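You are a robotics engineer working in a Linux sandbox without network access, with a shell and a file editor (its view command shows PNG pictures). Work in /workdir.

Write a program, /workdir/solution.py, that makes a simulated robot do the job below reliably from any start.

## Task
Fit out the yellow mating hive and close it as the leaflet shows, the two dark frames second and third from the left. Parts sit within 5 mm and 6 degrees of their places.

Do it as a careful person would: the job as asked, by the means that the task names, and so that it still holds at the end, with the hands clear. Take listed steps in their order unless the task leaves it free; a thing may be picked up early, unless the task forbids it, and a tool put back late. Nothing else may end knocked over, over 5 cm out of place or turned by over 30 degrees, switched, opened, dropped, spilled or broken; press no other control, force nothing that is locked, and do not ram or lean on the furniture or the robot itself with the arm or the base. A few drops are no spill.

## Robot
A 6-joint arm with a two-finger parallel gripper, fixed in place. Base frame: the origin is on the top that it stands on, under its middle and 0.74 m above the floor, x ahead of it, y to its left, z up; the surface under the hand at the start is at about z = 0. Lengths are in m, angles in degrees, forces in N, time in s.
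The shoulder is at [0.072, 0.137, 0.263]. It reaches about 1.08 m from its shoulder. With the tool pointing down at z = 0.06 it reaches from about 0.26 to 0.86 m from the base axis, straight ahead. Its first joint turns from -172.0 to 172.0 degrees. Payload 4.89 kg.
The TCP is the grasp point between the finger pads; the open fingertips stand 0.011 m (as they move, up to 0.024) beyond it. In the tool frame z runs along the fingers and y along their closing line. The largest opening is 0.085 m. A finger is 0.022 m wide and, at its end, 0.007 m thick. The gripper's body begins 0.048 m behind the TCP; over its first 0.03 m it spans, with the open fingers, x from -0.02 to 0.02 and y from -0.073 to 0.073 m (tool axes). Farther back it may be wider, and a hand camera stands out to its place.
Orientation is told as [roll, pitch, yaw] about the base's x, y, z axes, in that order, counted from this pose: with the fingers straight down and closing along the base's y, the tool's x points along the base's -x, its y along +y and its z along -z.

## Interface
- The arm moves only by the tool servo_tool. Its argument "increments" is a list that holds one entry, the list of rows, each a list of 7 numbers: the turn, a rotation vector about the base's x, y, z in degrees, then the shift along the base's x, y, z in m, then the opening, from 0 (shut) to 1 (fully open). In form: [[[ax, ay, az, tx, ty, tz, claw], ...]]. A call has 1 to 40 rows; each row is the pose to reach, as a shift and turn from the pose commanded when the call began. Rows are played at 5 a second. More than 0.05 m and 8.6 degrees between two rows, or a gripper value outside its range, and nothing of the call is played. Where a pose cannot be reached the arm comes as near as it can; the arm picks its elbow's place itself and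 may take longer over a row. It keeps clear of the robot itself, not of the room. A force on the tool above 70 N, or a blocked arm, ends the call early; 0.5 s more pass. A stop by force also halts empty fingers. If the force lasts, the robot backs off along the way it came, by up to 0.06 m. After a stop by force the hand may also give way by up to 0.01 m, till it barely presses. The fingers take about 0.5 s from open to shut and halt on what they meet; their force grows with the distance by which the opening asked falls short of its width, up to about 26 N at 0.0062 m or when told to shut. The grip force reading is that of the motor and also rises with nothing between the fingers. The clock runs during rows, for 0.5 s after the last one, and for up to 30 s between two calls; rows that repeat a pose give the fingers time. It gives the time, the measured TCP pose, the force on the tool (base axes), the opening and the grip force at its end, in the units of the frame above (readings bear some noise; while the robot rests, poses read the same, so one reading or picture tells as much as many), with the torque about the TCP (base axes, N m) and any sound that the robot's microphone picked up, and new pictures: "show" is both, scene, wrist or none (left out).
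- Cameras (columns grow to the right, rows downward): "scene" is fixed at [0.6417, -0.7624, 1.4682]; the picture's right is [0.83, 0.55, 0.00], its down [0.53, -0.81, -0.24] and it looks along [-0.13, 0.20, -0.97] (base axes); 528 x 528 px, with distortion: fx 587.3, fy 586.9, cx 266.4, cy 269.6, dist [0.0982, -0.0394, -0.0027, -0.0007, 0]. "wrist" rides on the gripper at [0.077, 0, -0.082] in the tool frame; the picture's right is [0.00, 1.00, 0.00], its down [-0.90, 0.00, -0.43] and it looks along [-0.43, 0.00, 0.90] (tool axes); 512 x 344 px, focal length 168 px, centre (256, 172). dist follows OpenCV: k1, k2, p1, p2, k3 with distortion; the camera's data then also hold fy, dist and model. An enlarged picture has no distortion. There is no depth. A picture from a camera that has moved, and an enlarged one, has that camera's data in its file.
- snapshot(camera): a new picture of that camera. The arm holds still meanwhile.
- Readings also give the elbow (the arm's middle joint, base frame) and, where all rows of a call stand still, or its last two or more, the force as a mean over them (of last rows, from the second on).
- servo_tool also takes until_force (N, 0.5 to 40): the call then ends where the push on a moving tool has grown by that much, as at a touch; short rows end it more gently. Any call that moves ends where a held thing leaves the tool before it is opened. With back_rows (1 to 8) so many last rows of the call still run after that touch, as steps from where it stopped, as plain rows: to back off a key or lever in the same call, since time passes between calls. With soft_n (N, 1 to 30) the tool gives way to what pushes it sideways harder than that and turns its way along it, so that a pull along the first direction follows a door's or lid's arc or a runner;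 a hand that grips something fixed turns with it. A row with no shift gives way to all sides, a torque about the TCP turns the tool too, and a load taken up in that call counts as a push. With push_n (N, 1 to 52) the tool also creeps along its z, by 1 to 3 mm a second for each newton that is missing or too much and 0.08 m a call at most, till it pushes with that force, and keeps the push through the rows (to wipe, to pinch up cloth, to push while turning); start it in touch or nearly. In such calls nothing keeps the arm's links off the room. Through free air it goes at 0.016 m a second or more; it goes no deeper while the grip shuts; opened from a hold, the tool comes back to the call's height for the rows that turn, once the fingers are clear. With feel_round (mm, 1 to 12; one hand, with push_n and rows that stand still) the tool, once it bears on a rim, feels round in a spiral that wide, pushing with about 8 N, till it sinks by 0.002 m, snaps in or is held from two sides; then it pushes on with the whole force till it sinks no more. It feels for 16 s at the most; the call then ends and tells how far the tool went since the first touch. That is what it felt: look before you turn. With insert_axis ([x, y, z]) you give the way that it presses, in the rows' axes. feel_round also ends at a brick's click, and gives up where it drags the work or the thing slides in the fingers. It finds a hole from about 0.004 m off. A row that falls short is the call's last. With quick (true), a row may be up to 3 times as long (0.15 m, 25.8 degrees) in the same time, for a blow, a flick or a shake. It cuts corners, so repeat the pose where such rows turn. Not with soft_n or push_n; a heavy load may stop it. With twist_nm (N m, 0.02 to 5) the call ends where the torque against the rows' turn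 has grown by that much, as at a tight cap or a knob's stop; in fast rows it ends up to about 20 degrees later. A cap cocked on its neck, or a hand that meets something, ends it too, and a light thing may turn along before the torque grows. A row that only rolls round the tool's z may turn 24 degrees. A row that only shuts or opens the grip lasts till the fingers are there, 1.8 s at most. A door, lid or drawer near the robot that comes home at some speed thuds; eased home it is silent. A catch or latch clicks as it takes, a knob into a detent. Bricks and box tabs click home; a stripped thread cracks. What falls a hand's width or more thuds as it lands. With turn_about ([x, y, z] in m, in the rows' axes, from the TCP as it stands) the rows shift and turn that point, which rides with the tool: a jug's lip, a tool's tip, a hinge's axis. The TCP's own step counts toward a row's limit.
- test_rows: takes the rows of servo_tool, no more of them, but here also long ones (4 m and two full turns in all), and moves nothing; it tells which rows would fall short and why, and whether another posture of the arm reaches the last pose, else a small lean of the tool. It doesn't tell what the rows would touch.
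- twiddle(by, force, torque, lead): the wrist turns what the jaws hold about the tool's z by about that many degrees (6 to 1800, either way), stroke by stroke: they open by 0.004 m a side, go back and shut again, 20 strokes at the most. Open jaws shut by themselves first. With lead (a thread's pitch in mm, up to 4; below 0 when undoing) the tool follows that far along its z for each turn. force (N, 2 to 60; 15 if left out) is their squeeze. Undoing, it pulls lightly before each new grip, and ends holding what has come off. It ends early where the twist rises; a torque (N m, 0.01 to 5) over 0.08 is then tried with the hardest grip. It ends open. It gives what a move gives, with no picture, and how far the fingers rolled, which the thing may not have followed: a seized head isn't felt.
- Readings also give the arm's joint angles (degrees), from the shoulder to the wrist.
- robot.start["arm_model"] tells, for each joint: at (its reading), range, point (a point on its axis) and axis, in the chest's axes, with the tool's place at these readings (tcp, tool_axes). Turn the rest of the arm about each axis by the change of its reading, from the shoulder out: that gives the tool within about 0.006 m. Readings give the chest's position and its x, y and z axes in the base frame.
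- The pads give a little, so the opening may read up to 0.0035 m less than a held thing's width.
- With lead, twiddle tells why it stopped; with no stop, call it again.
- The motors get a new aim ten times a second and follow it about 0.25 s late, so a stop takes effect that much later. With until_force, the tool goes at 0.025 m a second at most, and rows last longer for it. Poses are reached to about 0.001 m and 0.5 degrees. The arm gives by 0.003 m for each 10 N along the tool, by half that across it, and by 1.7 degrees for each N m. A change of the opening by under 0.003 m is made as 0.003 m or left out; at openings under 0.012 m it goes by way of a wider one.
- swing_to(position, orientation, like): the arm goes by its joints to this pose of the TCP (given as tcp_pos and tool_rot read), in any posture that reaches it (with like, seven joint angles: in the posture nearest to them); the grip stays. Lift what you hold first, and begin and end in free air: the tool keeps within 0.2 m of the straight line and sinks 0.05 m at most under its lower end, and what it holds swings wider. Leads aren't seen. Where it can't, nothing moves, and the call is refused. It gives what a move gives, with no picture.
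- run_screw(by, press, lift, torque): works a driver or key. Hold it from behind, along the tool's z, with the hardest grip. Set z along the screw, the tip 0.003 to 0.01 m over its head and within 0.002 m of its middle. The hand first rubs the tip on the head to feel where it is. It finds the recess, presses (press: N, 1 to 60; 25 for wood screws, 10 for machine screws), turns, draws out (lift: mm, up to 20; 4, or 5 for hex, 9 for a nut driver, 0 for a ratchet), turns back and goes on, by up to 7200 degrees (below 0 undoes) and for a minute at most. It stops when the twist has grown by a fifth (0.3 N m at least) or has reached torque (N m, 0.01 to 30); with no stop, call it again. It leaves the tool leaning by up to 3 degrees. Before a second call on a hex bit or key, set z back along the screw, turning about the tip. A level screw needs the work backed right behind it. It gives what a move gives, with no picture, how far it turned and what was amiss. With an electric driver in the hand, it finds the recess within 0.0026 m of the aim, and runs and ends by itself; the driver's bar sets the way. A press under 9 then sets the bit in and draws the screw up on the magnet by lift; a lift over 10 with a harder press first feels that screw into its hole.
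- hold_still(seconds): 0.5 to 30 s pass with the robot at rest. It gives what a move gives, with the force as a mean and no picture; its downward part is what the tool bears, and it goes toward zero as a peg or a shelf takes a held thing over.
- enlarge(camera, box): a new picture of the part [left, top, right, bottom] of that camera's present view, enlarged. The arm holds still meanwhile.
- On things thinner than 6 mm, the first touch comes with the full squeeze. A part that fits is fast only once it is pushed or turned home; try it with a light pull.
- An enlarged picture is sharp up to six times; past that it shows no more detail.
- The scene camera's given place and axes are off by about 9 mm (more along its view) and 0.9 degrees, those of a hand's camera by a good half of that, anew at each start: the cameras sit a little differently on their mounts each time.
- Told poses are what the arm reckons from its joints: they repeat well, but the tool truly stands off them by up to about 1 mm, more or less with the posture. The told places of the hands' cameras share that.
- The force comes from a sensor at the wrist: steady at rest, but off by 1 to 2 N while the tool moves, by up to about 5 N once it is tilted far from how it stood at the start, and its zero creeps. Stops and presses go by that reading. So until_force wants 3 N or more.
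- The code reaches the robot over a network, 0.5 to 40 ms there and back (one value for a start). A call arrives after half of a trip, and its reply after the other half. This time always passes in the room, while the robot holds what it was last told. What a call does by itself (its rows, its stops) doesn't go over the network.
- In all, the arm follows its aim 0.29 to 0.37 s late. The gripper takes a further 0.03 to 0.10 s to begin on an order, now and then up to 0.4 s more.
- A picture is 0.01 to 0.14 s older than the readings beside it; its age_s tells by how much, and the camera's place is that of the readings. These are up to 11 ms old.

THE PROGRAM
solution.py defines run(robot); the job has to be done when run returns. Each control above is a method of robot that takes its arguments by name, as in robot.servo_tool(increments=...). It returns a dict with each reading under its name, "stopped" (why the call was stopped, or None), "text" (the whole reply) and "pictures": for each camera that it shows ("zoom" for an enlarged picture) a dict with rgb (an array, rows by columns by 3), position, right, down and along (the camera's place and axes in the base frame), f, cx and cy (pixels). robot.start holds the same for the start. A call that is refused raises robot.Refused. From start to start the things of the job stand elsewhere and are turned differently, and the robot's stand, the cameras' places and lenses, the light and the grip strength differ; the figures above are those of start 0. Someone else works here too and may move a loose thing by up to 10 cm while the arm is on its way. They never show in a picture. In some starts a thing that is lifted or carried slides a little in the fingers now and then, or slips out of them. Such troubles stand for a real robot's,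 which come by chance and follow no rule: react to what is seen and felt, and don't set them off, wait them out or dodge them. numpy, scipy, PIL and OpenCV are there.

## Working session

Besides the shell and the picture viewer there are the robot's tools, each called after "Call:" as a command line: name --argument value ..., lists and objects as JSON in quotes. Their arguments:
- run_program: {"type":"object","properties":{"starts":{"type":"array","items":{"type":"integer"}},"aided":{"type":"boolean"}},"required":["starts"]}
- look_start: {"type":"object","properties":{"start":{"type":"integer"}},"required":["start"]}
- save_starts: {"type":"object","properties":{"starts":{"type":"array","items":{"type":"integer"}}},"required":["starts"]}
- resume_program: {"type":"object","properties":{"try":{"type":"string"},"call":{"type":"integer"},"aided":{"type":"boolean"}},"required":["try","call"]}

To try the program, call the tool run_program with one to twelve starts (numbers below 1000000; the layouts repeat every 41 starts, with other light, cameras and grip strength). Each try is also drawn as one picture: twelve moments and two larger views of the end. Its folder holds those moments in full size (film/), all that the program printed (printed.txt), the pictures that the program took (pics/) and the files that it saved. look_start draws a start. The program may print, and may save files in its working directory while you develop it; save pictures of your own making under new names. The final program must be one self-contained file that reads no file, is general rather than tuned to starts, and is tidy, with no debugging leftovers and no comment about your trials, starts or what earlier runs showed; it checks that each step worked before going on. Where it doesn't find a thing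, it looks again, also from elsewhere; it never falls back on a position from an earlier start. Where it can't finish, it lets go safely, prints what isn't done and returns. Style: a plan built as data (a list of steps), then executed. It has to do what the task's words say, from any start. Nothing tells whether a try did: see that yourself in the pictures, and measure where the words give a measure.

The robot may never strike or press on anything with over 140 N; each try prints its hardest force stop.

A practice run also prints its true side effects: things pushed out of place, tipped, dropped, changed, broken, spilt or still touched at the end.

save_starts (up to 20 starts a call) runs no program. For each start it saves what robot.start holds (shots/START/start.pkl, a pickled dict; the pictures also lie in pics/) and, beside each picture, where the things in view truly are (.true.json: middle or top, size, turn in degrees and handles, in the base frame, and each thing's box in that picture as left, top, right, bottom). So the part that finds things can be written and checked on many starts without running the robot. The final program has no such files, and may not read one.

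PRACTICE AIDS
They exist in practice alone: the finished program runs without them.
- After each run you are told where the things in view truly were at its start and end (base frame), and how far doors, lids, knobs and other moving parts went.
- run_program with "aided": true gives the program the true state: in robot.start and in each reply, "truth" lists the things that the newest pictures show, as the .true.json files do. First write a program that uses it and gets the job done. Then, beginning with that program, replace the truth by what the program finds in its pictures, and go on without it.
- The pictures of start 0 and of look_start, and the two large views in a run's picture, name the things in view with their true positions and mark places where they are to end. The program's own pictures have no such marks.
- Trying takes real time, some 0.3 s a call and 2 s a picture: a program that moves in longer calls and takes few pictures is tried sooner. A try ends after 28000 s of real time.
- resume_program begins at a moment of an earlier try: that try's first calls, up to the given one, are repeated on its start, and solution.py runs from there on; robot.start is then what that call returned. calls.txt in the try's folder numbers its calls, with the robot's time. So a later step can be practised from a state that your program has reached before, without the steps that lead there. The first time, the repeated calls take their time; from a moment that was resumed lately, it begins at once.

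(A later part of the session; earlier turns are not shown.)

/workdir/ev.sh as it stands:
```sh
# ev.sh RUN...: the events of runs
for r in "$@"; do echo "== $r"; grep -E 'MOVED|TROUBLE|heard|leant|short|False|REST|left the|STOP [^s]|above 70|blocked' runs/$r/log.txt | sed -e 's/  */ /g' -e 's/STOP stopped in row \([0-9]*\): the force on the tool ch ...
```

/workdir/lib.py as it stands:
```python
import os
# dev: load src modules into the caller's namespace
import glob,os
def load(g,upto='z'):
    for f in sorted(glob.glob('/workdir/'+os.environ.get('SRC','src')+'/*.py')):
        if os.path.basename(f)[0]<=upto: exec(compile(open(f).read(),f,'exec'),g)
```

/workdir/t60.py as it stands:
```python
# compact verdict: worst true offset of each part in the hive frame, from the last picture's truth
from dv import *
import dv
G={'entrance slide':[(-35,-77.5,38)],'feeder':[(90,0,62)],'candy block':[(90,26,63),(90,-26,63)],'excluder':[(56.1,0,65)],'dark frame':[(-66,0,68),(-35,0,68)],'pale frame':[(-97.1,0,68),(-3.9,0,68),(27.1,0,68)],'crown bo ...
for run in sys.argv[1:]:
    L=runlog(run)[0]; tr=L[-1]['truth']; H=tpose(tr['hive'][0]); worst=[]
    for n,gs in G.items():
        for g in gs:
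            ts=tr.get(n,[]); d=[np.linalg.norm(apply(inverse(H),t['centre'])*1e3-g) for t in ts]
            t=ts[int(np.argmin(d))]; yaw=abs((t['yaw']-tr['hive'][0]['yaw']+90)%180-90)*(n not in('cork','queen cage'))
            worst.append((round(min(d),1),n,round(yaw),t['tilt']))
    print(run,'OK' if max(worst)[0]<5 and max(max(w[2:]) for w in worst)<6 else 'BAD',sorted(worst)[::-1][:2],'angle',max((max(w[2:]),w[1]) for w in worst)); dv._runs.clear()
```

```bash
cd /workdir && python t60.py 039_start123 039_start136 039_start137 039_start138 039_start147; N=40 bash ev.sh 039_start146 039_start147 039_start137 039_start138
```

```text
039_start123 OK [(np.float64(2.2), 'candy block', 0, 0), (np.float64(2.0), 'excluder', 0, 0)] angle (3, 'entrance slide')
039_start136 OK [(np.float64(2.1), 'pale frame', 1, 0), (np.float64(1.7), 'candy block', 0, 0)] angle (4, 'entrance slide')
039_start137 OK [(np.float64(1.9), 'queen cage', 0, 0), (np.float64(1.4), 'excluder', 0, 0)] angle (1, 'roof')
039_start138 OK [(np.float64(2.1), 'queen cage', 0, 0), (np.float64(1.4), 'excluder', 0, 0)] angle (1, 'feeder')
039_start147 OK [(np.float64(2.8), 'candy block', 2, 0), (np.float64(2.6), 'cork', 0, 0)] angle (3, 'entrance slide')
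== 039_start146
 147 389 829 servo 21 [371 139 -3] z 228.0 F [-0.5 -0.2 0.2] w 0.0 g 28 STOP stopped in row 21: the held thing left the tool heard: thud
 147 389 829 TROUBLE the arm was stopped on its way (stopped in row 21: the held thing left the tool)
 189 484 974 servo 27 [0 0 110] {'until_force': 12} z 138.8 F [-0.6 -0.2 0.0] w 0.0 g 30 STOP stopped in row 6: the held thing left the tool
 189 484 974 TROUBLE the dark frame did not come up
 231 592 1155 servo 20 [237 222 -2] z 234.9 F [-0.9 -0.2 -0.7] w 0.0 g 30 STOP stopped in row 17: the held thing left the tool heard: thud
 231 592 1155 TROUBLE the arm was stopped on its way (stopped in row 17: the held thing left the tool)
 246 632 1275 transfer pale frame to None REST cost 5.5 lean 12,64 width 12.0 open 26.0 rise 110 drop 0 grip [-19.4 59.9 82.0] 45s
 278 746 1498 transfer pale frame to None REST cost 5.3 lean 47,64 width 12.0 open 26.0 rise 110 drop 0 grip [-22.8 63.0 82.0] 42s
 310 862 1651 TROUBLE the fingers missed the pale frame
 328 898 1756 transfer pale frame to None REST cost 5.4 lean 46,64 width 12.0 open 26.0 rise 110 drop 0 grip [-22.8 63.0 82.0] 45s
 357 994 1923 transfer pale frame to None REST cost 6.7 lean 48,64 width 12.0 open 26.0 rise 110 drop 0 grip [-22.3 59.2 82.0] 35s
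 368 1056 1994 servo 14 [57 -16 27] {'until_force': 8} z 113.3 F [-1.4 -0.4 -0.4] w 16.8 g 0 heard: thud
 390 1113 2086 recognise pale frame [139, 140] False q [0.01 1.61 1.61 1.60] [372 -425 102] err(old)[-63.0 74.6 29.3] dyaw 1.9 tilt 86.5/26.0 7s
 397 1131 2112 recognise pale frame [141, 142, 143] False q [0.44 1.41 1.41 1.32] [372 -425 102] err(old)[-63.0 74.6 29.3] dyaw 1.9 tilt 86.5/26.0 7s
 410 1172 2179 recognise pale frame [147, 148, 149] False q [0.24 1.66 0.93 0.91] [368 -421 99] err(old)[-66.9 79.4 26.1] dyaw 0.5 tilt 176.4/26.0 10s
 436 1262 2338 TROUBLE no way was found to take the pale frame
 454 1330 2463 TROUBLE no way was found to take the pale frame
 471 1392 2581 TROUBLE no way was found to take the pale frame
 488 1453 2698 TROUBLE no way was found to take the pale frame
 125 331 732 load candy block [44, 45] q [0.66 0.82] moved [-0.1 -0.2 5.6] [0.0 -0.1 -0.0] err[0.4 0.4 -1.7] dyaw -0.4 tilt 3.3/3.0
== 039_start147
 210 573 1152 servo 23 [341 243 -2] z 236.7 F [0.8 -1.2 -0.9] w 0.0 g 22 STOP stopped in row 5: the held thing left the tool
 210 573 1152 TROUBLE the arm was stopped on its way (stopped in row 5: the held thing left the tool)
 232 631 1260 transfer pale frame to None REST cost 4.2 lean 18,59 width 16.0 open 40.0 rise 110 drop 0 grip [0.0 -16.2 91.4] 4s
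 364 940 1744 TROUBLE the hand met something on its way to the roof
 75 221 574 load feeder [30, 31] q [0.63 0.75] moved [0.3 0.2 6.3] [-0.0 -0.0 0.0] err[0.7 -0.4 -1.2] dyaw -0.1 tilt 0.1/0.0
 139 380 840 load excluder [53, 54] q [0.67 0.78] moved [0.0 -0.4 4.9] [-0.1 -0.0 0.1] err[0.6 -0.8 0.0] dyaw -0.5 tilt 0.3/1.0
 314 830 1576 load crown board [112, 113] q [0.50 0.56] moved [-0.0 -0.1 6.9] [0.0 0.0 0.0] err[-0.2 -0.4 -0.5] dyaw 0.1 tilt 0.4/0.0
== 039_start137
 62 180 493 transfer entrance slide to hive REST cost 3.6 lean 9,44 width 50.0 open 74.0 rise 60 drop 0 grip [-0.0 9.8 59.2] 3s
 249 659 1251 servo 27 [0 0 110] {'until_force': 12} z 147.8 F [-0.7 -0.6 -0.3] w 0.0 g 20 STOP stopped in row 8: the held thing left the tool
 249 659 1251 TROUBLE the pale frame did not come up
 114 308 707 load feeder [40, 41] q [0.66 0.72] moved [0.3 0.1 4.5] [-0.0 -0.1 -0.0] err[0.2 0.6 0.8] dyaw -0.2 tilt 0.1/0.0
 315 825 1513 load crown board [106, 107] q [0.45 0.47] moved [0.5 -0.3 4.0] [0.0 -0.1 -0.0] err[-0.1 0.8 0.0] dyaw -0.3 tilt 0.1/0.0
== 039_start138
 48 144 426 transfer entrance slide to hive REST cost 3.4 lean 34,29 width 50.0 open 74.0 rise 110 drop 0 grip [-0.0 6.2 61.9] 9s
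 177 475 965 servo 27 [0 0 110] {'until_force': 12} z 142.5 F [0.5 0.2 0.2] w 0.0 g 28 STOP stopped in row 7: the held thing left the tool
 177 475 965 TROUBLE the dark frame did not come up
 119 330 734 load candy block [44, 45] q [0.67 0.82] moved [-0.0 0.5 5.9] [-0.1 -0.1 -0.0] err[1.4 -0.1 -1.4] dyaw -0.3 tilt 3.2/3.0
 318 840 1557 load cork [110, 111] q [0.50 0.49] moved [0.9 0.4 2.9] [-0.0 0.0 0.0] err[0.4 -0.4 0.1] dyaw 0.0 tilt 0.4/0.0
```

View /workdir/runs/039_start146/film.png

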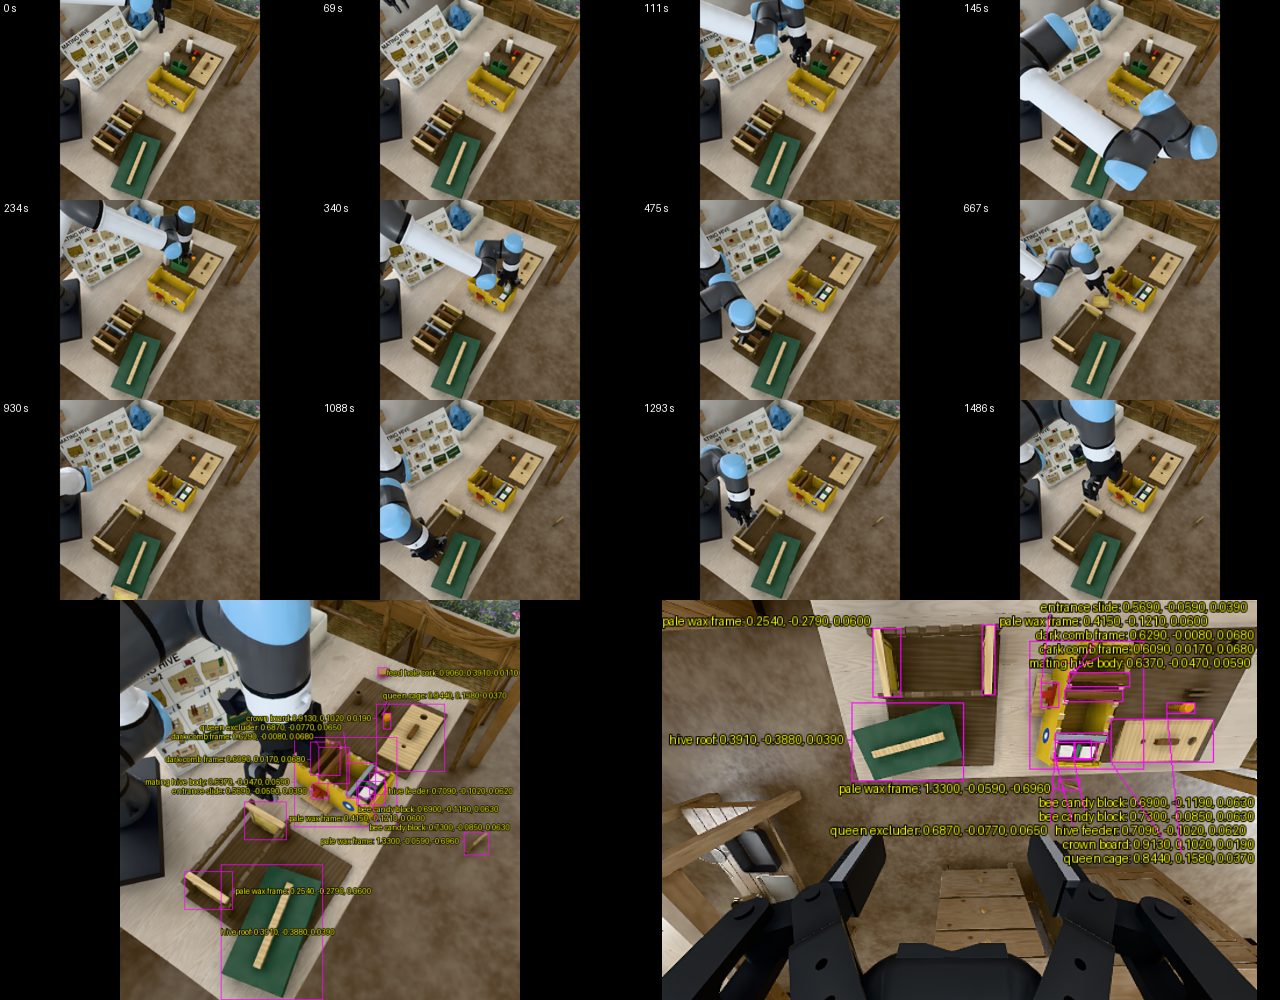

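```bash
cd /workdir && awk '$1>=225 && $1<=392' runs/039_start146/log.txt | sed 's/  */ /g' | grep -v 'servo.*{} ' | cut -c1-210 | head -120
```

```text
 225 570 1113 pic 81 zoom 2.8 eye [351 -342 302]
 225 570 1113 recognise pale frame [80, 81] True q [1.09] [351 -184 60] err[-0.2 -0.3 -0.2] dyaw 0.1 tilt 0.2/0.0 0s
 225 570 1114 transfer pale frame to hive final cost 4.2 lean 0,0 width 16.0 open 40.0 rise 110 drop 4 grip [-0.0 0.0 106.7] 1s
 225 570 1114 > take pale frame
 226 577 1121 servo 21 [-0 59 -59] z 188.0 F [-0.9 0.0 -0.4] w 40.0 g 0 
 227 577 1121 pic 82 zoom 1.7 eye [297 -131 270]
 227 577 1122 recognise pale frame [82] True q [1.68] [351 -184 60] err[0.0 -0.3 -0.2] dyaw 0.3 tilt 0.2/0.0 0s
 228 581 1130 servo 16 [0 1 -66] {'until_force': 4.0} z 121.9 F [-0.8 0.0 -0.3] w 40.0 g 0 
 229 582 1135 servo 3 [0 0 0] z 121.9 F [-0.8 -0.1 -0.3] w 16.0 g 36 
 230 588 1147 servo 27 [0 0 110] {'until_force': 12} z 232.0 F [-0.9 0.0 -1.0] w 16.0 g 36 
 230 588 1147 > set_down 
 230 588 1147 > line_up 
 231 592 1155 servo 20 [237 222 -2] z 234.9 F [-0.9 -0.2 -0.7] w 0.0 g 30 STOP stopped in row 17: the held thing left the tool; the commanded pose is now the measured one heard: thud
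 231 592 1155 TROUBLE the arm was stopped on its way (stopped in row 17: the held thing left the tool; the commanded pose is now the measured one)
 231 592 1155 > recover 
 231 592 1155 > look_hive_over 
 231 592 1155 > locate hive
 232 594 1160 servo 6 [32 -23 76] z 312.0 F [-0.7 0.1 -0.7] w 0.0 g 30 
 233 594 1160 pic 83 zoom 2.3 eye [546 -48 398]
 234 598 1166 servo 16 [134 -0 -22] z 289.5 F [-1.2 0.3 -0.4] w 0.0 g 30 
 235 598 1166 pic 84 zoom 1.7 eye [827 -48 353]
 236 603 1173 servo 21 [-122 -175 -20] z 269.0 F [-0.3 -0.8 0.5] w 0.0 g 30 
 237 604 1174 servo 3 [-6 -7 1] z 269.7 F [-0.3 -0.7 0.1] w 0.0 g 30 
 238 604 1175 pic 85 zoom 1.5 eye [542 -213 353]
 238 604 1176 recognise hive [83, 84, 85] True q [1.13] [637 -47 61] err[0.1 0.2 1.6] dyaw -0.4 tilt 0.1/0.0 1s
 238 604 1177 recognise feeder [83, 84, 85] True q [0.46 0.36 0.30 0.05] [709 -102 62] err[0.2 -0.5 -0.2] dyaw 0.0 tilt 0.1/0.0 1s
 238 604 1177 > locate pale frame
 239 610 1185 servo 8 [-83 137 -31] z 239.0 F [-0.1 -0.3 0.0] w 0.0 g 30 
 240 610 1186 pic 86 zoom 3.1 eye [439 -66 302]
 241 614 1193 servo 19 [55 160 -6] z 233.2 F [-0.8 0.8 -1.3] w 0.0 g 30 
 242 614 1194 pic 87 zoom 3.9 eye [613 76 338]
 242 614 1207 recognise pale frame [86, 87] True q [0.08 1.03 1.01 0.73] [465 -46 12] err[-0.3 0.5 0.4] dyaw -2.0 tilt 86.4/86.0 14s
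 243 628 1223 servo 7 [-66 -76 -48] z 186.0 F [-0.7 0.8 -1.0] w 0.0 g 29 
 244 628 1224 pic 88 zoom 3.5 eye [530 -8 291]
 245 632 1228 servo 15 [-114 -75 14] z 199.4 F [-0.4 -0.3 -0.7] w 0.0 g 30 
 246 632 1229 pic 89 zoom 3.0 eye [308 -46 254]
 246 632 1230 recognise pale frame [88, 89] True q [1.17 0.53 0.23 0.22] [465 -46 12] err[-0.4 0.4 -0.1] dyaw -3.7 tilt 86.1/86.0 1s
 246 632 1275 transfer pale frame to None REST cost 5.5 lean 12,64 width 12.0 open 26.0 rise 110 drop 0 grip [-19.4 59.9 82.0] 45s
 246 632 1275 > take pale frame
 247 667 1323 servo 21 [80 -36 -32] z 166.6 F [-0.8 0.2 -0.6] w 26.0 g 0 
 248 669 1325 servo 8 [20 -4 -73] z 94.4 F [-0.8 0.2 -0.3] w 26.0 g 0 
 249 669 1326 pic 90 zoom 1.8 eye [565 -92 189]
 249 669 1326 recognise pale frame [90] True q [1.30] [466 -46 12] err[0.5 -0.2 -0.2] dyaw -3.5 tilt 86.1/86.0 0s
 250 673 1331 servo 17 [13 -7 -64] {'until_force': 4.0} z 30.1 F [-0.6 0.0 -0.7] w 26.0 g 0 
 251 674 1333 servo 3 [0 0 0] z 30.1 F [-0.6 0.1 -0.4] w 12.0 g 37 
 252 680 1344 servo 27 [0 0 110] {'until_force': 12} z 139.6 F [-0.8 -0.1 -1.0] w 12.0 g 36 
 252 680 1344 > set_down 
 252 680 1344 > line_up 
 253 688 1358 servo 32 [4 -261 20] z 160.0 F [-0.5 0.3 -0.5] w 12.0 g 37 
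 254 694 1369 servo 28 [-81 -138 -45] z 114.8 F [-0.9 -0.8 -0.3] w 12.0 g 36 
 255 694 1370 pic 91 zoom 2.1 eye [488 -585 158]
 255 694 1370 load pale frame [91] q [0.44 0.31] moved [0.2 -0.0 0.2] [-0.0 0.0 0.1] err[0.2 0.3 0.9] dyaw 0.5 tilt 26.0/26.0
 256 697 1376 servo 13 [-10 7 -24] {'until_force': 4.0} z 91.6 F [-1.2 -0.7 -0.4] w 12.0 g 37 
 257 700 1380 servo 10 [-0 0 -10] {'until_force': 4.0} z 85.2 F [-1.5 0.1 0.8] w 12.0 g 37 STOP stopped in row 9: the force on the tool changed by as much as was asked; the commanded pose now lies on the row's 
 257 700 1380 > let_go 
 258 701 1383 servo 3 [0 0 0] z 85.1 F [-1.2 0.3 0.0] w 16.8 g 0 
 259 704 1388 servo 14 [57 -16 27] {'until_force': 8} z 112.1 F [-1.1 -0.2 0.2] w 16.8 g 0 
 259 704 1388 > look_hive_over 
 259 704 1388 > locate hive
 260 708 1393 servo 15 [185 349 178] z 290.9 F [-0.3 -0.7 0.1] w 16.8 g 0 
 261 708 1393 pic 92 zoom 2.2 eye [636 -238 354]
 262 713 1399 servo 19 [36 190 -0] z 290.3 F [-0.4 0.1 -0.6] w 16.8 g 0 
 263 713 1400 pic 93 zoom 1.6 eye [802 48 353]
 264 718 1407 servo 21 [-109 -62 7] z 298.2 F [-0.2 0.1 -0.5] w 16.8 g 0 
 265 721 1411 servo 13 [-74 -2 -7] z 290.8 F [-0.1 -0.2 -1.0] w 16.8 g 0 
 266 721 1412 pic 94 zoom 1.6 eye [472 48 354]
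 266 721 1413 recognise hive [92, 93, 94] True q [1.19] [637 -47 61] err[0.1 0.3 1.7] dyaw -0.4 tilt 0.1/0.0 2s
 266 721 1413 recognise feeder [92, 93, 94] True q [0.82] [709 -102 62] err[0.2 -0.2 0.0] dyaw 0.3 tilt 0.1/0.0 0s
 267 726 1421 servo 11 [-51 -290 -21] z 269.5 F [-0.7 0.5 -0.6] w 16.8 g 0 
 268 726 1422 pic 95 zoom 1.7 eye [486 -225 332]
 269 731 1427 servo 21 [-122 -179 0] z 269.7 F [0.2 -1.1 -0.4] w 16.8 g 0 
 270 732 1428 servo 1 [0 0 0] z 269.7 F [0.2 -0.7 -0.5] w 16.8 g 0 
 271 732 1428 pic 96 zoom 2.3 eye [391 -581 332]
 272 736 1433 servo 20 [-16 110 11] z 280.2 F [-0.2 0.1 -0.8] w 16.8 g 0 
 273 740 1437 servo 14 [-20 81 -11] z 269.8 F [-0.4 0.1 -1.0] w 16.8 g 0 
 274 740 1438 pic 97 zoom 1.7 eye [227 -294 333]
 274 740 1438 recognise roof [95, 96, 97] True q [1.04] [391 -388 37] err[0.2 -0.4 -1.8] dyaw 0.5 tilt 0.2/0.0 0s
 274 740 1438 > locate pale frame
 275 742 1441 servo 8 [131 -94 -35] z 234.0 F [-0.7 -0.3 -0.5] w 16.8 g 0 
 276 742 1442 pic 98 zoom 2.6 eye [388 -435 320]
 277 746 1447 servo 13 [94 -41 -13] z 220.9 F [-1.0 -0.6 -0.4] w 16.8 g 0 
 278 746 1447 pic 99 zoom 2.6 eye [598 -515 283]
 278 746 1455 recognise pale frame [98, 99] True q [0.74 1.55 1.54 1.54] [472 -440 36] err[0.2 0.1 -0.2] dyaw 0.3 tilt 42.9/43.0 8s
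 278 746 1498 transfer pale frame to None REST cost 5.3 lean 47,64 width 12.0 open 26.0 rise 110 drop 0 grip [-22.8 63.0 82.0] 42s
 278 746 1498 > take pale frame
 279 778 1527 servo 11 [-73 -75 -98] z 123.4 F [-1.0 -0.8 0.0] w 26.0 g 0 
 280 778 1527 pic 100 zoom 2.0 eye [480 -611 178]
 280 778 1527 recognise pale frame [100] True q [1.42] [472 -440 36] err[0.4 0.2 0.2] dyaw 0.2 tilt 42.9/43.0 0s
 281 783 1531 servo 17 [-40 26 -44] {'until_force': 4.0} z 79.1 F [-1.0 -0.7 0.7] w 25.5 g 0 
 282 784 1533 servo 3 [0 0 0] z 79.3 F [-1.0 -0.6 0.3] w 12.0 g 37 
 283 790 1542 servo 27 [0 0 110] {'until_force': 12} z 189.6 F [-1.2 -0.5 -0.5] w 12.0 g 37 
 283 790 1542 > set_down 
 283 790 1542 > line_up 
 284 796 1551 servo 25 [-180 -4 -73] z 115.5 F [-0.7 -1.6 0.4] w 12.0 g 36 
 285 796 1552 pic 101 zoom 2.5 eye [146 -513 151]
 285 796 1552 load pale frame [101] q [0.53 0.06] moved [-0.7 0.5 -1.5] [0.0 -0.0 -0.1] err[-0.0 0.1 0.8] dyaw -0.6 tilt 26.0/26.0
 286 799 1560 servo 14 [7 11 -24] {'until_force': 4.0} z 91.9 F [-0.7 -1.6 -0.1] w 12.0 g 36 
 287 801 1564 servo 9 [-0 -0 -10] {'until_force': 4.0} z 86.0 F [-1.2 -1.6 0.6] w 12.0 g 37 STOP stopped in row 7: the force on the tool changed by as much as was asked; the commanded pose now lies on the row's
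 287 801 1564 > let_go 
 288 803 1567 servo 3 [0 0 0] z 85.9 F [-0.7 -1.8 0.3] w 16.8 g 0 
 289 806 1571 servo 14 [-32 -49 28] {'until_force': 8} z 114.2 F [-0.7 -1.1 0.1] w 16.8 g 0 
 289 806 1571 > look_hive_over 
 289 806 1571 > locate hive
 290 811 1575 servo 19 [339 398 176] z 291.0 F [-0.5 -0.7 -0.4] w 16.8 g 0 
 291 811 1576 pic 102 zoom 1.6 eye [473 -143 354]
 292 816 1581 servo 22 [178 122 -0] z 290.1 F [-0.9 0.1 -0.9] w 16.8 g 0 
 293 816 1582 pic 103 zoom 1.7 eye [827 -48 352]
 294 820 1587 servo 19 [-128 107 -20] z 271.1 F [-0.6 0.0 -1.4] w 16.8 g 0 
 295 820 1588 pic 104 zoom 1.9 eye [542 118 354]
 295 820 1589 recognise hive [102, 103, 104] True q [1.21] [637 -47 61] err[-0.1 0.3 1.7] dyaw -0.4 tilt 0.1/0.0 1s
 295 820 1590 recognise feeder [102, 103, 104] True q [0.47 0.75 0.74 0.49] [708 -101 63] err[-1.1 1.1 0.7] dyaw 1.0 tilt 0.0/0.0 1s
 296 826 1597 servo 15 [-141 -417 -1] z 269.0 F [-0.8 0.5 -0.6] w 16.8 g 0 
 297 826 1597 pic 105 zoom 1.6 eye [437 -312 374]
 298 830 1601 servo 15 [-83 -161 7] z 276.1 F [-0.6 -0.1 0.0] w 16.8 g 0 
 299 830 1602 pic 106 zoom 1.7 eye [390 -580 330]
 300 835 1609 servo 21 [-107 107 -6] z 270.5 F [-0.1 -0.5 -0.5] w 16.8 g 0 
 301 836 1611 servo 3 [-3 7 -3] z 268.0 F [-0.3 -0.6 -0.9] w 16.8 g 0 
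 302 836 1611 pic 107 zoom 1.7 eye [226 -294 331]
 302 836 1612 recognise roof [105, 106, 107] True q [1.01] [391 -388 38] err[0.1 -0.5 -0.8] dyaw 0.5 tilt 0.1/0.0 0s
 302 836 1612 > locate pale frame
```

```bash
cd /workdir && cat exp/log.py; cat vw.py; cat dv.py; cat resume.py; cat exp/drop.py
```

```text
# ---- dev tail: logging
import pickle as _pk, time as _tm, traceback as _tb
_KN={'mating hive body':'hive','pale wax frame':'pale frame','dark comb frame':'dark frame','bee candy block':'candy block','entrance slide':'entrance slide','hive feeder':'feeder','queen excluder':'excluder','crown board':'crown board','queen cage':'queen cage','feed hole cork':'cork','hive roof':'roof','mating hive leaflet':'leaflet'}
class _D: n=0; t=0.0; truth={}; views=[]; states=[]; t0=_tm.time(); f=None; bench=None; gains=None; resume=None; stop=None; last=None; cap=4000
def _log(*a):
    print('%4d %5.0f %5.0f'%(_D.n,_D.t,_tm.time()-_D.t0),*a,file=_D.f,flush=True)
def _f(a,k=1,p=1): return '['+' '.join(('%.'+str(p)+'f')%(x*k) for x in np.ravel(a))+']'
def _note_truth(r):
    new={}
    for t in r.get('truth') or []:
        if t['name'] in _KN and 'centre' in t: new.setdefault(_KN[t['name']],[]).append(t)
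    if r.get('pictures') or _D.n==0:
        for n,ts in new.items():
            old=[o for o in _D.truth.get(n,[]) if all(np.linalg.norm(np.subtract(o['centre'],t['centre']))>0.01 for t in ts)]
            for t in ts:
                t['n']=_D.n; b=_D.bench
                if b and _D.truth.get(n) and not (b.load and b.load.name==n):
                    o=min(_D.truth[n],key=lambda o:np.linalg.norm(np.subtract(o['centre'],t['centre']))); d=np.subtract(t['centre'],o['centre'])
                    if np.linalg.norm(d)>0.004 and _D.last!=n: _log(' MOVED',n,_f(d,1e3,0),'yaw',o.get('yaw'),t.get('yaw'),'tilt',t.get('tilt'),'since',o['n'])
            _D.truth[n]=(ts+old)[:KINDS[n].count+(KINDS[n].count>1)]
def _err(thing,pose=None):
    pose=thing.pose if pose is None else pose
    ts=_D.truth.get(thing.name)
    if not ts or pose is None: return ''
    m=apply(pose,thing.shape.middle); t=min(ts,key=lambda t:np.linalg.norm(m-t['centre']))
    per=360/thing.kind.turns
    dy=(heading(pose[:3,0])-t.get('yaw',np.nan)+per/2)%per-per/2
    return 'err%s%s dyaw %.1f tilt %.1f/%.1f'%('' if t['n']>=_D.n-1 else '(old)',_f(m-t['centre'],1e3),dy if thing.kind.turns<3 else 0,angle_between(pose[:3,2],(0,0,1)),t.get('tilt',np.nan))
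class _Robot:
    def __init__(s,r): s.r=r; s.start=r.start; s.Refused=r.Refused; _note_truth(r.start)
    def __getattr__(s,name):
        def call(**k):
            _D.n+=1
            if _tm.time()-_D.t0>_D.cap: raise RuntimeError('dev time cap')
            r=getattr(s.r,name)(**k); _D.t=r.get('time',_D.t); _note_truth(r)
            if name=='servo_tool':
                rows=np.array(k['increments'][0]); g={a:b for a,b in k.items() if a!='increments'}
                odd=[l for l in r['text'].split('\n') if not l.startswith('stopped') and any(w in l.lower() for w in ('sound','heard','leant','short','left the','slid','thud','click'))]
                _log('   servo',len(rows),_f(rows[-1,3:6],1e3,0),g or '','z %.1f'%(r['tcp_pos'][2]*1e3),'F',_f(r['ft_force']),'w %.1f g %.0f'%(r['grip_width']*1e3,r['grasp_force']),'STOP '+str(r['stopped']) if r.get('stopped') else '',*odd)
            return r
        return call
def _wrap(name,after=None,before=None,owner=None):
    old=getattr(owner,name) if owner else globals()[name]
    def new(*a,**k):
        if before: before(*a,**k)
        t=_tm.time(); r=old(*a,**k)
        if after: after(r,_tm.time()-t,*a,**k)
        return r
    if owner: setattr(owner,name,new)
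    else: globals()[name]=new
def _state(b):
    return dict(n=_D.n,things=[(t.name,t.pose,t.seat) for t in b.things],homes=[t.home for t in b.things],called=[b.things.index(t) for t in b.called],corr=b.camera.correction.copy(),gains=_D.gains,home=b.leaflet_home,opening=b.arm.opening,
                load=b.things.index(b.load) if b.load else None,load_pose=b.load_pose,load_width=b.load_width,tool=b.arm.pose,joints=b.arm.joints,width=b.arm.width,focal=b.camera.focal)
def _pic(v,dt,b,*a,**k):
    v.id=len(_D.views)
    _D.views.append(dict(png=cv2.imencode('.png',v.rgb)[1],f=v.focal,centre=v.centre,mount=v.mount,state=_state(b),truth={n:list(t) for n,t in _D.truth.items()}))
    _log('  pic',v.id,'zoom %.1f'%(v.focal/b.camera.focal),'eye',_f(v.mount[:3,3],1e3,0))
_wrap('picture',_pic,owner=Bench)
_wrap('make_palette',lambda r,dt,g:setattr(_D,'gains',g))
_Q=[]
_wrap('judge',lambda r,dt,*a,**k:_Q.append(r.quality))
_wrap('recognise',lambda r,dt,b,t,views,*a,**k:_log(' recognise',t.name,[v.id for v in views],r,'q',_f(_Q[:1]+sorted(_Q[1:])[::-1][:3],1,2),_f(t.middle,1e3,0) if t.pose is not None else None,_err(t),'%.0fs'%dt),lambda *a,**k:_Q.clear())
_F=[]
_wrap('fit',lambda r,dt,*a,**k:_F.append(r.quality))
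_wrap('study_load',lambda r,dt,b,views:_log(' load',b.load.name,[v.id for v in views],'q',_f(_F[:1]+sorted(_F[1:])[::-1][:1],1,2),'moved',_f(apply(b.load_pose,b.load.shape.middle)-apply(_D.lp,b.load.shape.middle),1e3),_f(rotation_between(_D.lp,b.load_pose)),_err(b.load,b.arm.pose@b.load_pose)),lambda b,v:(_F.clear(),setattr(_D,'lp',b.load_pose)))
_wrap('calibrate',lambda r,dt,b,*v:_log(' calibrate',_f(b.camera.correction[:3],1e3),_f(np.degrees(b.camera.correction[3:]),1,2),_err(b.hive)))
def _tr(r,dt,b,t,spot):
    c,tr=r; sl=lambda T:angle_between(T[:3,2],(0,0,-1))
    _log(' transfer',c.name,'to',tr.spot.base and tr.spot.base.name,'final' if tr.spot.way is spot.way else 'REST','cost %.1f lean %d,%d width %.1f open %.1f rise %d drop %d'%(tr.cost,sl(c.pose@tr.grip.pose),sl(tr.spot.goal@tr.grip.pose),tr.grip.width*1e3,tr.opening*1e3,tr.rise*1e3,tr.drop*1e3),'grip',_f(tr.grip.pose[:3,3],1e3),'%.0fs'%dt)
_wrap('next_transfer',_tr)
_wrap('take',None,lambda b,t,*a:setattr(_D,'last',t.name))
for _n in ('take','set_down','line_up','let_go','recover','locate','carry_leaflet','look_hive_over'):
    _wrap(_n,None,lambda b,*a,_n=_n,**k:_log(' >',_n,getattr(a[0],'name','') if a else ''))
_wrap('sits_well',lambda r,dt,b,t,tol:_log(' sits_well',t.name,r,'q',_f(_Q[-1:],1,2),'off',_f(t.error(t.spot.goal)[0],1e3),'%.1f'%t.error(t.spot.goal)[1],_err(t)))
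_ti=Trouble.__init__
Trouble.__init__=lambda s,*a:(_ti(s,*a),_log(' TROUBLE',*a) if 'does not stay' not in a[0] else None)[0]
def run(robot):
    _D.f=open('log.txt','w'); robot=_Robot(robot); first=0
    if _D.resume:
        S=_pk.loads(_D.resume); robot.start=dict(robot.start,pictures=dict(wrist=dict(rgb=np.zeros((344,512,3)),f=S['focal']))); _D.n=S['n']; first=S['step']
    b=_D.bench=Bench(robot)
    if _D.resume:
        for t,(n,p,s) in zip(b.things,S['things']): t.pose,t.seat=p,s
        for t,h in zip(b.things,S['homes']): t.home=h
        for i,st in zip(S['called'],[s for s in PLAN if s[1].__name__=='install']): b.things[i].spot=Spot(b.first(st[3]),*st[4:]); b.called.append(b.things[i])
        b.redraw_hive()
        b.camera.correction=S['corr']; b.camera.palette=make_palette(S['gains']); b.leaflet_home=S['home']; b.arm.opening=S['opening']
    def marked(i,st):
        def act(b,*a):
            if _D.stop is not None and i>=_D.stop and i<len(PLAN): raise Trouble('dev stop')
            _D.states.append(dict(_state(b),step=i)); _log('STEP',i,st[0]); globals()[st[1].__name__](b,*a)
        return (st[0],act,*st[2:])
    try:
        done=execute(b,[marked(i,s) for i,s in enumerate(PLAN)][first:])
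        if execute(b,[marked(i+len(PLAN),s) for i,s in enumerate(TIDY_UP)]) and done: print('ALL DONE')
    except Exception: print(_tb.format_exc()[-900:])
    finally:
        _pk.dump((_D.views,_D.states),open('log.pkl','wb')); print('calls',_D.n,'pics',len(_D.views),'robot s %.0f real s %.0f'%(_D.t,_tm.time()-_D.t0))
# vw.py RUN id id ... : contact sheet of logged pictures (id with 'o' suffix: overlay of believed poses)
from dv import *
ims=[]
for a in sys.argv[2:]:
    b,V=replay(sys.argv[1],[int(a.rstrip('o'))]); v=V[0]
    im=v.rgb.copy()
    if a.endswith('o'):
        B=b.bodies()+([(b.load.shape,b.arm.pose@b.load_pose)] if b.load else []); im=cv2.resize(overlay(v,B,2),tuple(v.size),interpolation=cv2.INTER_AREA)
    im=cv2.resize(im,(512,344)); cv2.putText(im,a,(4,16),0,0.55,(255,0,255),2); ims.append(im)
sheet(ims,3 if len(ims)!=4 else 2)
# dev helpers on top of src
import lib,pickle,glob,json,time,sys; lib.load(globals())
from mont import mont
np.set_printoptions(precision=3,suppress=True,linewidth=160)
NAMES={'mating hive body':HIVE,'pale wax frame':PALE_FRAME,'dark comb frame':DARK_FRAME,'bee candy block':CANDY,'entrance slide':SLIDE,'hive feeder':FEEDER,'queen excluder':EXCLUDER,'crown board':CROWN,'queen cage':CAGE,'feed hole cork':CORK,'hive roof':ROOF,'mating hive leaflet':LEAFLET}
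def tpose(t):
    sh=NAMES[t['name']]
    return shift(*t['centre'])@turn('z',t['yaw'])@turn('x',t['tilt'] if 'slide' in t['name'] else 0)@shift(*-sh.middle)
def tool(l):
    T=shift(*l['tcp']); T[:3,:3]=Rotation.from_euler('xyz',l['rot'],degrees=True).as_matrix()@np.diag([-1.,1,-1]); return T
def getviews(s,cam):
    L=pickle.load(open(f'runs/007_start{s}/log.pkl','rb'))
    V=[]
    for l in L[2:]:
        v=View(l['pic'],cam,[(hand(l['width']),tool(l))]); v.tag=l['tag']; v.truth=l['truth']; V.append(v)
    cam.balance(V[:3])
    tr=[t for t in L[0]['truth'] if t['name'] in NAMES]
    for l in L[1:]:
        for n in NAMES:
            a=[t for t in l['truth'] if t['name']==n]
            if len(a)>sum(t['name']==n for t in tr): tr=[t for t in tr if t['name']!=n]+a
    return V,tr
def overlay(v,bodies,k=2,crop=None):
    im=cv2.resize(v.rgb,None,fx=k,fy=k,interpolation=cv2.INTER_CUBIC)
    for i,(sh,T) in enumerate(bodies):
        P=visible_edges(v,sh,T,[b for j,b in enumerate(bodies) if j!=i])[0]
        for q in v.project(apply(T,P)): cv2.circle(im,tuple(np.round(((q+0.5)*k-0.5)*8).astype(int)),7,(0,255,255),-1,cv2.LINE_AA,3)
    return im
def labels(v,bodies,st=2):
    U,W=np.meshgrid(np.arange(0,v.size[0],st),np.arange(0,v.size[1],st)); px=np.column_stack([U.ravel(),W.ravel()])
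    rays=unit(np.column_stack([(px-v.centre)/v.focal,np.ones(len(px))]))@v.pose[:3,:3].T; o=v.pose[:3,3]
    best=np.full(len(px),np.inf); lab=np.full(len(px),-1); who=np.full(len(px),-1); up=np.zeros(len(px))
    for i,(sh,T) in enumerate(list(bodies)+v.foreground):
        near=np.where(np.linalg.norm(np.cross(rays,apply(T,sh.middle)-o),axis=1)<sh.radius)[0]
        for a in range(0,len(near),5000):
            n=near[a:a+5000]; r,f=sh.cast(apply(inverse(T),o),rays[n]@T[:3,:3]); ok=r<best[n]
            best[n[ok]]=r[ok]; lab[n[ok]]=sh.colours[f[ok]]; who[n[ok]]=i; up[n[ok]]=sh.planes[f[ok],:3]@T[2,:3]
    G=o+rays*(-o[2]/np.minimum(rays[:,2],-1e-6))[:,None]
    return lab.reshape(U.shape),who.reshape(U.shape),up.reshape(U.shape),G.reshape(*U.shape,3),v.rgb[::st,::st]
import re
def survey(s,run='011'):
    L,tr=pickle.load(open(f'runs/{run}_start{s}/log.pkl','rb')); cam=Camera(L[0]["pic"])
    V=[View(l['pic'],cam,[(hand(0.085),l['tool']),(STAND,np.eye(4)),(UPPER_LIMB,arm_frames(l['q'])[1])]) for l in L]; cam.balance(V)
    return V,[t for t in tr if t['name'] in NAMES],L
KN={'mating hive body':'hive','pale wax frame':'pale frame','dark comb frame':'dark frame','bee candy block':'candy block','entrance slide':'entrance slide','hive feeder':'feeder','queen excluder':'excluder','crown board':'crown board','queen cage':'queen cage','feed hole cork':'cork','hive roof':'roof','mating hive leaflet':'leaflet'}
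def truth_bench(s):
    st=pickle.load(open(f'shots/{s}/start.pkl','rb'))
    class Rb: start=st
    b=Bench(Rb()); T=json.load(open(glob.glob(f'shots/{s}/pics/*scene.true.json')[0])); T=T if isinstance(T,list) else T['things']
    for t in T:
        if t['name'] in KN:
            th=[x for x in b.things if x.name==KN[t['name']] and x.pose is None][0]; th.pose=tpose(t)
    ex=b.first('excluder').pose; b.first('frame rack').pose=shift(*ex[:2,3])@turn('z',heading(ex[:3,0]))@shift(0.0225)
    # board: guess from the parts that stand on it
    on=[x.middle[:2] for x in b.things if x.name in('feeder','candy block','queen cage','crown board')]
    a=45 if s not in(0,8) else 0
    b.first('parts board').pose=shift(*(np.mean(on,0)+[0.02,0]))@turn('z',a); b.first('parts board').shape=Shape([box("dark", (-149, 149), (-159.6, 159.6), (0, 8))])
    return b
_runs={}; __all__=None; del __all__
def runlog(run):
    if run not in _runs: _runs[run]=pickle.load(open(f'runs/{run}/log.pkl','rb'))
    return _runs[run]
def bench_of(S):
    class Rb: start=dict(pictures=dict(wrist=dict(rgb=np.zeros((344,512,3)),f=S['focal'])),grip_width=S['width'],tcp_pos=[0,0,0],tool_rot=[0,0,0],**{'joint angles':np.insert(S['joints'],2,0)})
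    b=Bench(Rb()); b.arm.pose=S['tool']; b.arm.opening=S['opening']
    for n,p,s in S['things']:
        t=[t for t in b.things if t.name==n and not hasattr(t,'_set')][0]; t._set=1; t.pose,t.seat=p,s
    b.hive.looks=joined([(HIVE,np.eye(4))]+[(t.shape,t.seat) for t in b.things if t.seat is not None])
    b.camera.correction=S['corr'].copy()
    for t,h in zip(b.things,S.get('homes',[])): t.home=h
    for i,st in zip(S.get('called',[]),[s for s in PLAN if s[1].__name__=='install']): b.things[i].spot=Spot(b.first(st[3]),*st[4:]); b.called.append(b.things[i])
    if S['gains'] is not None: b.camera.palette=make_palette(S['gains'])
    b.load=None if S['load'] is None else b.things[S['load']]; b.load_pose,b.load_width=S['load_pose'],S['load_width']; b.leaflet_home=S['home']
    return b
def replay(run,ids):
    """bench at the last of these pictures, and the views"""
    L=runlog(run)[0]; b=bench_of(L[ids[-1]]['state']); V=[]
    for i in ids:
        l=L[i]; S=l['state']; fg=[(hand(S['opening'] if S['load'] is None else max(S['width'],0)),S['tool'])]
        if S['load'] is not None: fg.append((KINDS[S['things'][S['load']][0]].shape,S['tool']@S['load_pose']))
        m=l['mount']; v=View(dict(rgb=cv2.imdecode(l['png'],1),f=l['f'],cx=l['centre'][0]+.5,cy=l['centre'][1]+.5,position=m[:3,3],right=m[:3,0],down=m[:3,1],along=m[:3,2]),b.camera,fg+[(STAND,np.eye(4)),(UPPER_LIMB,arm_frames(S['joints'])[1])])
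        v.truth=l['truth']; v.id=i; V.append(v)
    return b,V
def sheet(ims,cols=3,out='tmp/a.png'):
    ims=list(ims); ims+=[np.zeros_like(ims[0])]*(-len(ims)%cols)
    cv2.imwrite(out,np.vstack([np.hstack(ims[i:i+cols]) for i in range(0,len(ims),cols)])[:,:,::-1])
# resume.py RUN STEP [STOP]: build solution.py that goes on from that step of that run
import sys,pickle,os
run,step=sys.argv[1],int(sys.argv[2])
S=[s for s in pickle.load(open(f'runs/{run}/log.pkl','rb'))[1] if s['step']==step][0]
open('tmp/res.py','w').write('_D.resume=%r\n_D.stop=%s\n'%(pickle.dumps(S,2),sys.argv[3] if len(sys.argv)>3 else None))
os.system('python build.py exp/log.py tmp/res.py'); print('call',S['n'])
# ---- dev tail: drop each part once, on purpose
_D.cap=5200
class _X: rng=None; mode=None; tried=set(); step=-1; modes=None
_MODES={'entrance slide':'lmh','feeder':'mh','candy block':'llmh','excluder':'mh','dark frame':'mh','pale frame':'mh','crown board':'mh','cork':'lmh','queen cage':'lmh','roof':'mh'}
def _drop(b):
    a=b.arm; a.set_fingers(b.load_width+0.006); b.robot.hold_still(seconds=1); 
    _log(' DROP',b.load.name,_X.mode,'from',_f(apply(a.pose@b.load_pose,b.load.shape.middle),1e3,0)); _X.mode=None
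    a.move(shift(z=0.004)@a.pose); a.set_fingers(0); raise Trouble('dropped on purpose')
_take0=take
def take(b,t,tr):
    if _X.mode=='l':
        _take0(b,t,tr._replace(rise=0.025)); d=_X.rng.normal(0,1,2)
        if t.name not in HANGING: b.arm.move(b.arm.pose@twist([0,0,0,*(unit(d)*np.radians(7)),0]))
        _drop(b)
    _take0(b,t,tr)
_swing0=Arm.swing
def _swing(arm,steps,speed=0.17):
    b=_D.bench
    if b.load and _X.mode in('m','h'):
        _swing0(arm,steps if _X.mode=='h' else steps[:max(2,int(len(steps)*_X.rng.uniform(0.3,0.9)))],speed); _drop(b)
    return _swing0(arm,steps,speed)
Arm.swing=_swing
_install0=install
def install(b,name,*a):
    if _X.rng is None: _X.rng=np.random.default_rng(int(abs(b.hive.pose[0,3])*1e7)%100000)
    _X.mode=_X.rng.choice(list(_MODES[name])) if _X.rng.uniform()<_P.get(name,1) else None
    n=_D.n; t=_tm.time(); m=_X.mode
    try: _install0(b,name,*a); r='ok'
    except Trouble as e:
        r='FAILED '+str(e)
        loose=[x for x in b.things if x.name==name and x.seat is None]
    if m: _log(' RESULT',name,m,r,'calls',_D.n-n,'%.0fs'%(_tm.time()-t))
    if r!='ok': builtins.print(name,m,r)
_P={'pale frame':0.5,'dark frame':0.6,'crown board':0.5,'roof':0.5,'feeder':0.6}
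import builtins
def print(*a,**k):
    if 'file' in k or not str(a[0]).startswith('Trying'): builtins.print(*a,**k)
```

```bash
cd /workdir && awk '$1>=302 && $1<=392' runs/039_start146/log.txt | sed 's/  */ /g' | grep -vE 'servo [0-9]+ \[[-0-9 ]*\] z|> (locate|look_hive|line_up|set_down)|recognise (hive|feeder)| pic ' | cut -c1-200; python vw.py 039_start146 88 91 99 100 101 109 111 120 122
```

```text
 302 836 1612 recognise roof [105, 106, 107] True q [1.01] [391 -388 38] err[0.1 -0.5 -0.8] dyaw 0.5 tilt 0.1/0.0 0s
 306 844 1621 recognise pale frame [108, 109] True q [1.28 0.53 0.51 0.43] [312 -513 41] err[0.4 -0.4 0.4] dyaw 0.4 tilt 29.0/29.0 1s
 306 844 1627 transfer pale frame to hive final cost 6.2 lean 31,12 width 16.0 open 30.0 rise 110 drop 4 grip [-0.0 3.9 106.3] 7s
 306 844 1627 > take pale frame
 308 856 1644 recognise pale frame [110] True q [1.63] [312 -513 41] err[0.4 -0.4 0.2] dyaw 0.3 tilt 29.0/29.0 0s
 309 860 1649 servo 17 [-5 -34 -56] {'until_force': 4.0} z 95.6 F [-0.7 0.0 -1.3] w 29.5 g 0 
 310 862 1651 TROUBLE the fingers missed the pale frame
 310 862 1651 > recover 
 311 865 1655 servo 14 [5 33 56] {'until_force': 8} z 151.4 F [-1.0 -0.2 -2.1] w 0.0 g 29 
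 324 891 1692 recognise roof [114, 115, 116] True q [1.06] [391 -388 39] err[0.0 -0.4 -0.4] dyaw 0.5 tilt 0.2/0.0 0s
 328 898 1711 recognise pale frame [117, 118] True q [0.55 1.34 1.34 1.26] [305 -522 37] err[0.3 -0.4 0.7] dyaw 0.2 tilt 43.2/43.0 10s
 328 898 1756 transfer pale frame to None REST cost 5.4 lean 46,64 width 12.0 open 26.0 rise 110 drop 0 grip [-22.8 63.0 82.0] 45s
 328 898 1756 > take pale frame
 330 930 1801 recognise pale frame [119] True q [1.57] [305 -523 37] err[-0.2 -0.7 0.8] dyaw 0.5 tilt 43.2/43.0 0s
 331 934 1806 servo 17 [25 39 -44] {'until_force': 4.0} z 80.4 F [-0.7 -1.1 0.6] w 26.0 g 0 
 333 942 1817 servo 27 [0 0 110] {'until_force': 12} z 190.4 F [-0.9 -0.9 -0.1] w 12.0 g 36 
 335 945 1821 load pale frame [120] q [0.42 0.22] moved [0.1 0.3 1.3] [-0.0 0.1 0.0] err[-0.6 -2.1 1.8] dyaw -3.0 tilt 26.4/27.0
 336 948 1828 servo 14 [5 9 -24] {'until_force': 4.0} z 92.3 F [-1.4 -1.9 -0.4] w 12.0 g 37 
 337 950 1831 servo 9 [-0 -0 -9] {'until_force': 4.0} z 86.9 F [-0.9 -1.4 0.7] w 12.0 g 37 STOP stopped in row 8: the force on the tool changed by as much as was asked; the commanded pose now lies on 
 337 950 1831 > let_go 
 339 955 1837 servo 14 [-32 -49 28] {'until_force': 8} z 114.7 F [-0.6 -1.1 0.2] w 16.8 g 0 
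 352 986 1869 recognise roof [124, 125, 126] True q [1.01] [391 -388 38] err[0.1 -0.2 -0.8] dyaw 0.5 tilt 0.1/0.0 0s
 357 994 1887 recognise pale frame [127, 128] True q [0.43 1.23 1.23 1.23] [306 -522 36] err[0.6 -0.4 0.2] dyaw 0.7 tilt 43.3/43.0 10s
 357 994 1923 transfer pale frame to None REST cost 6.7 lean 48,64 width 12.0 open 26.0 rise 110 drop 0 grip [-22.3 59.2 82.0] 35s
 357 994 1923 > take pale frame
 359 1028 1958 recognise pale frame [129] True q [1.62] [306 -522 37] err[0.7 -0.3 0.6] dyaw 0.7 tilt 43.4/43.0 0s
 360 1032 1962 servo 17 [11 48 -43] {'until_force': 4.0} z 79.3 F [-0.4 -1.1 0.8] w 26.0 g 0 
 362 1040 1972 servo 27 [0 0 110] {'until_force': 12} z 189.1 F [-0.6 -0.7 0.1] w 12.0 g 37 
 364 1045 1980 load pale frame [130] q [0.48 0.31] moved [0.5 0.2 0.5] [0.0 0.0 0.0] err[-0.2 0.2 -0.4] dyaw 0.5 tilt 26.2/26.0
 365 1049 1985 servo 13 [-9 7 -25] {'until_force': 4.0} z 92.1 F [-1.2 -0.6 -0.1] w 12.0 g 37 
 366 1051 1988 servo 9 [0 -0 -9] {'until_force': 4.0} z 86.0 F [-0.7 -0.3 0.6] w 12.0 g 37 STOP stopped in row 8: the force on the tool changed by as much as was asked; the commanded pose now lies on 
 366 1051 1988 > let_go 
 368 1056 1994 servo 14 [57 -16 27] {'until_force': 8} z 113.3 F [-1.4 -0.4 -0.4] w 16.8 g 0 heard: thud
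 382 1091 2044 recognise roof [134, 135, 136] True q [1.12] [391 -388 37] err[0.2 -0.4 -1.7] dyaw 0.5 tilt 0.1/0.0 0s
 386 1097 2060 recognise pale frame [137, 138] True q [0.00 1.55 1.15 1.15] [372 -425 102] err(old)[-63.0 74.6 29.3] dyaw 1.9 tilt 86.5/26.0 8s
 390 1113 2086 recognise pale frame [139, 140] False q [0.01 1.61 1.61 1.60] [372 -425 102] err(old)[-63.0 74.6 29.3] dyaw 1.9 tilt 86.5/26.0 7s
```

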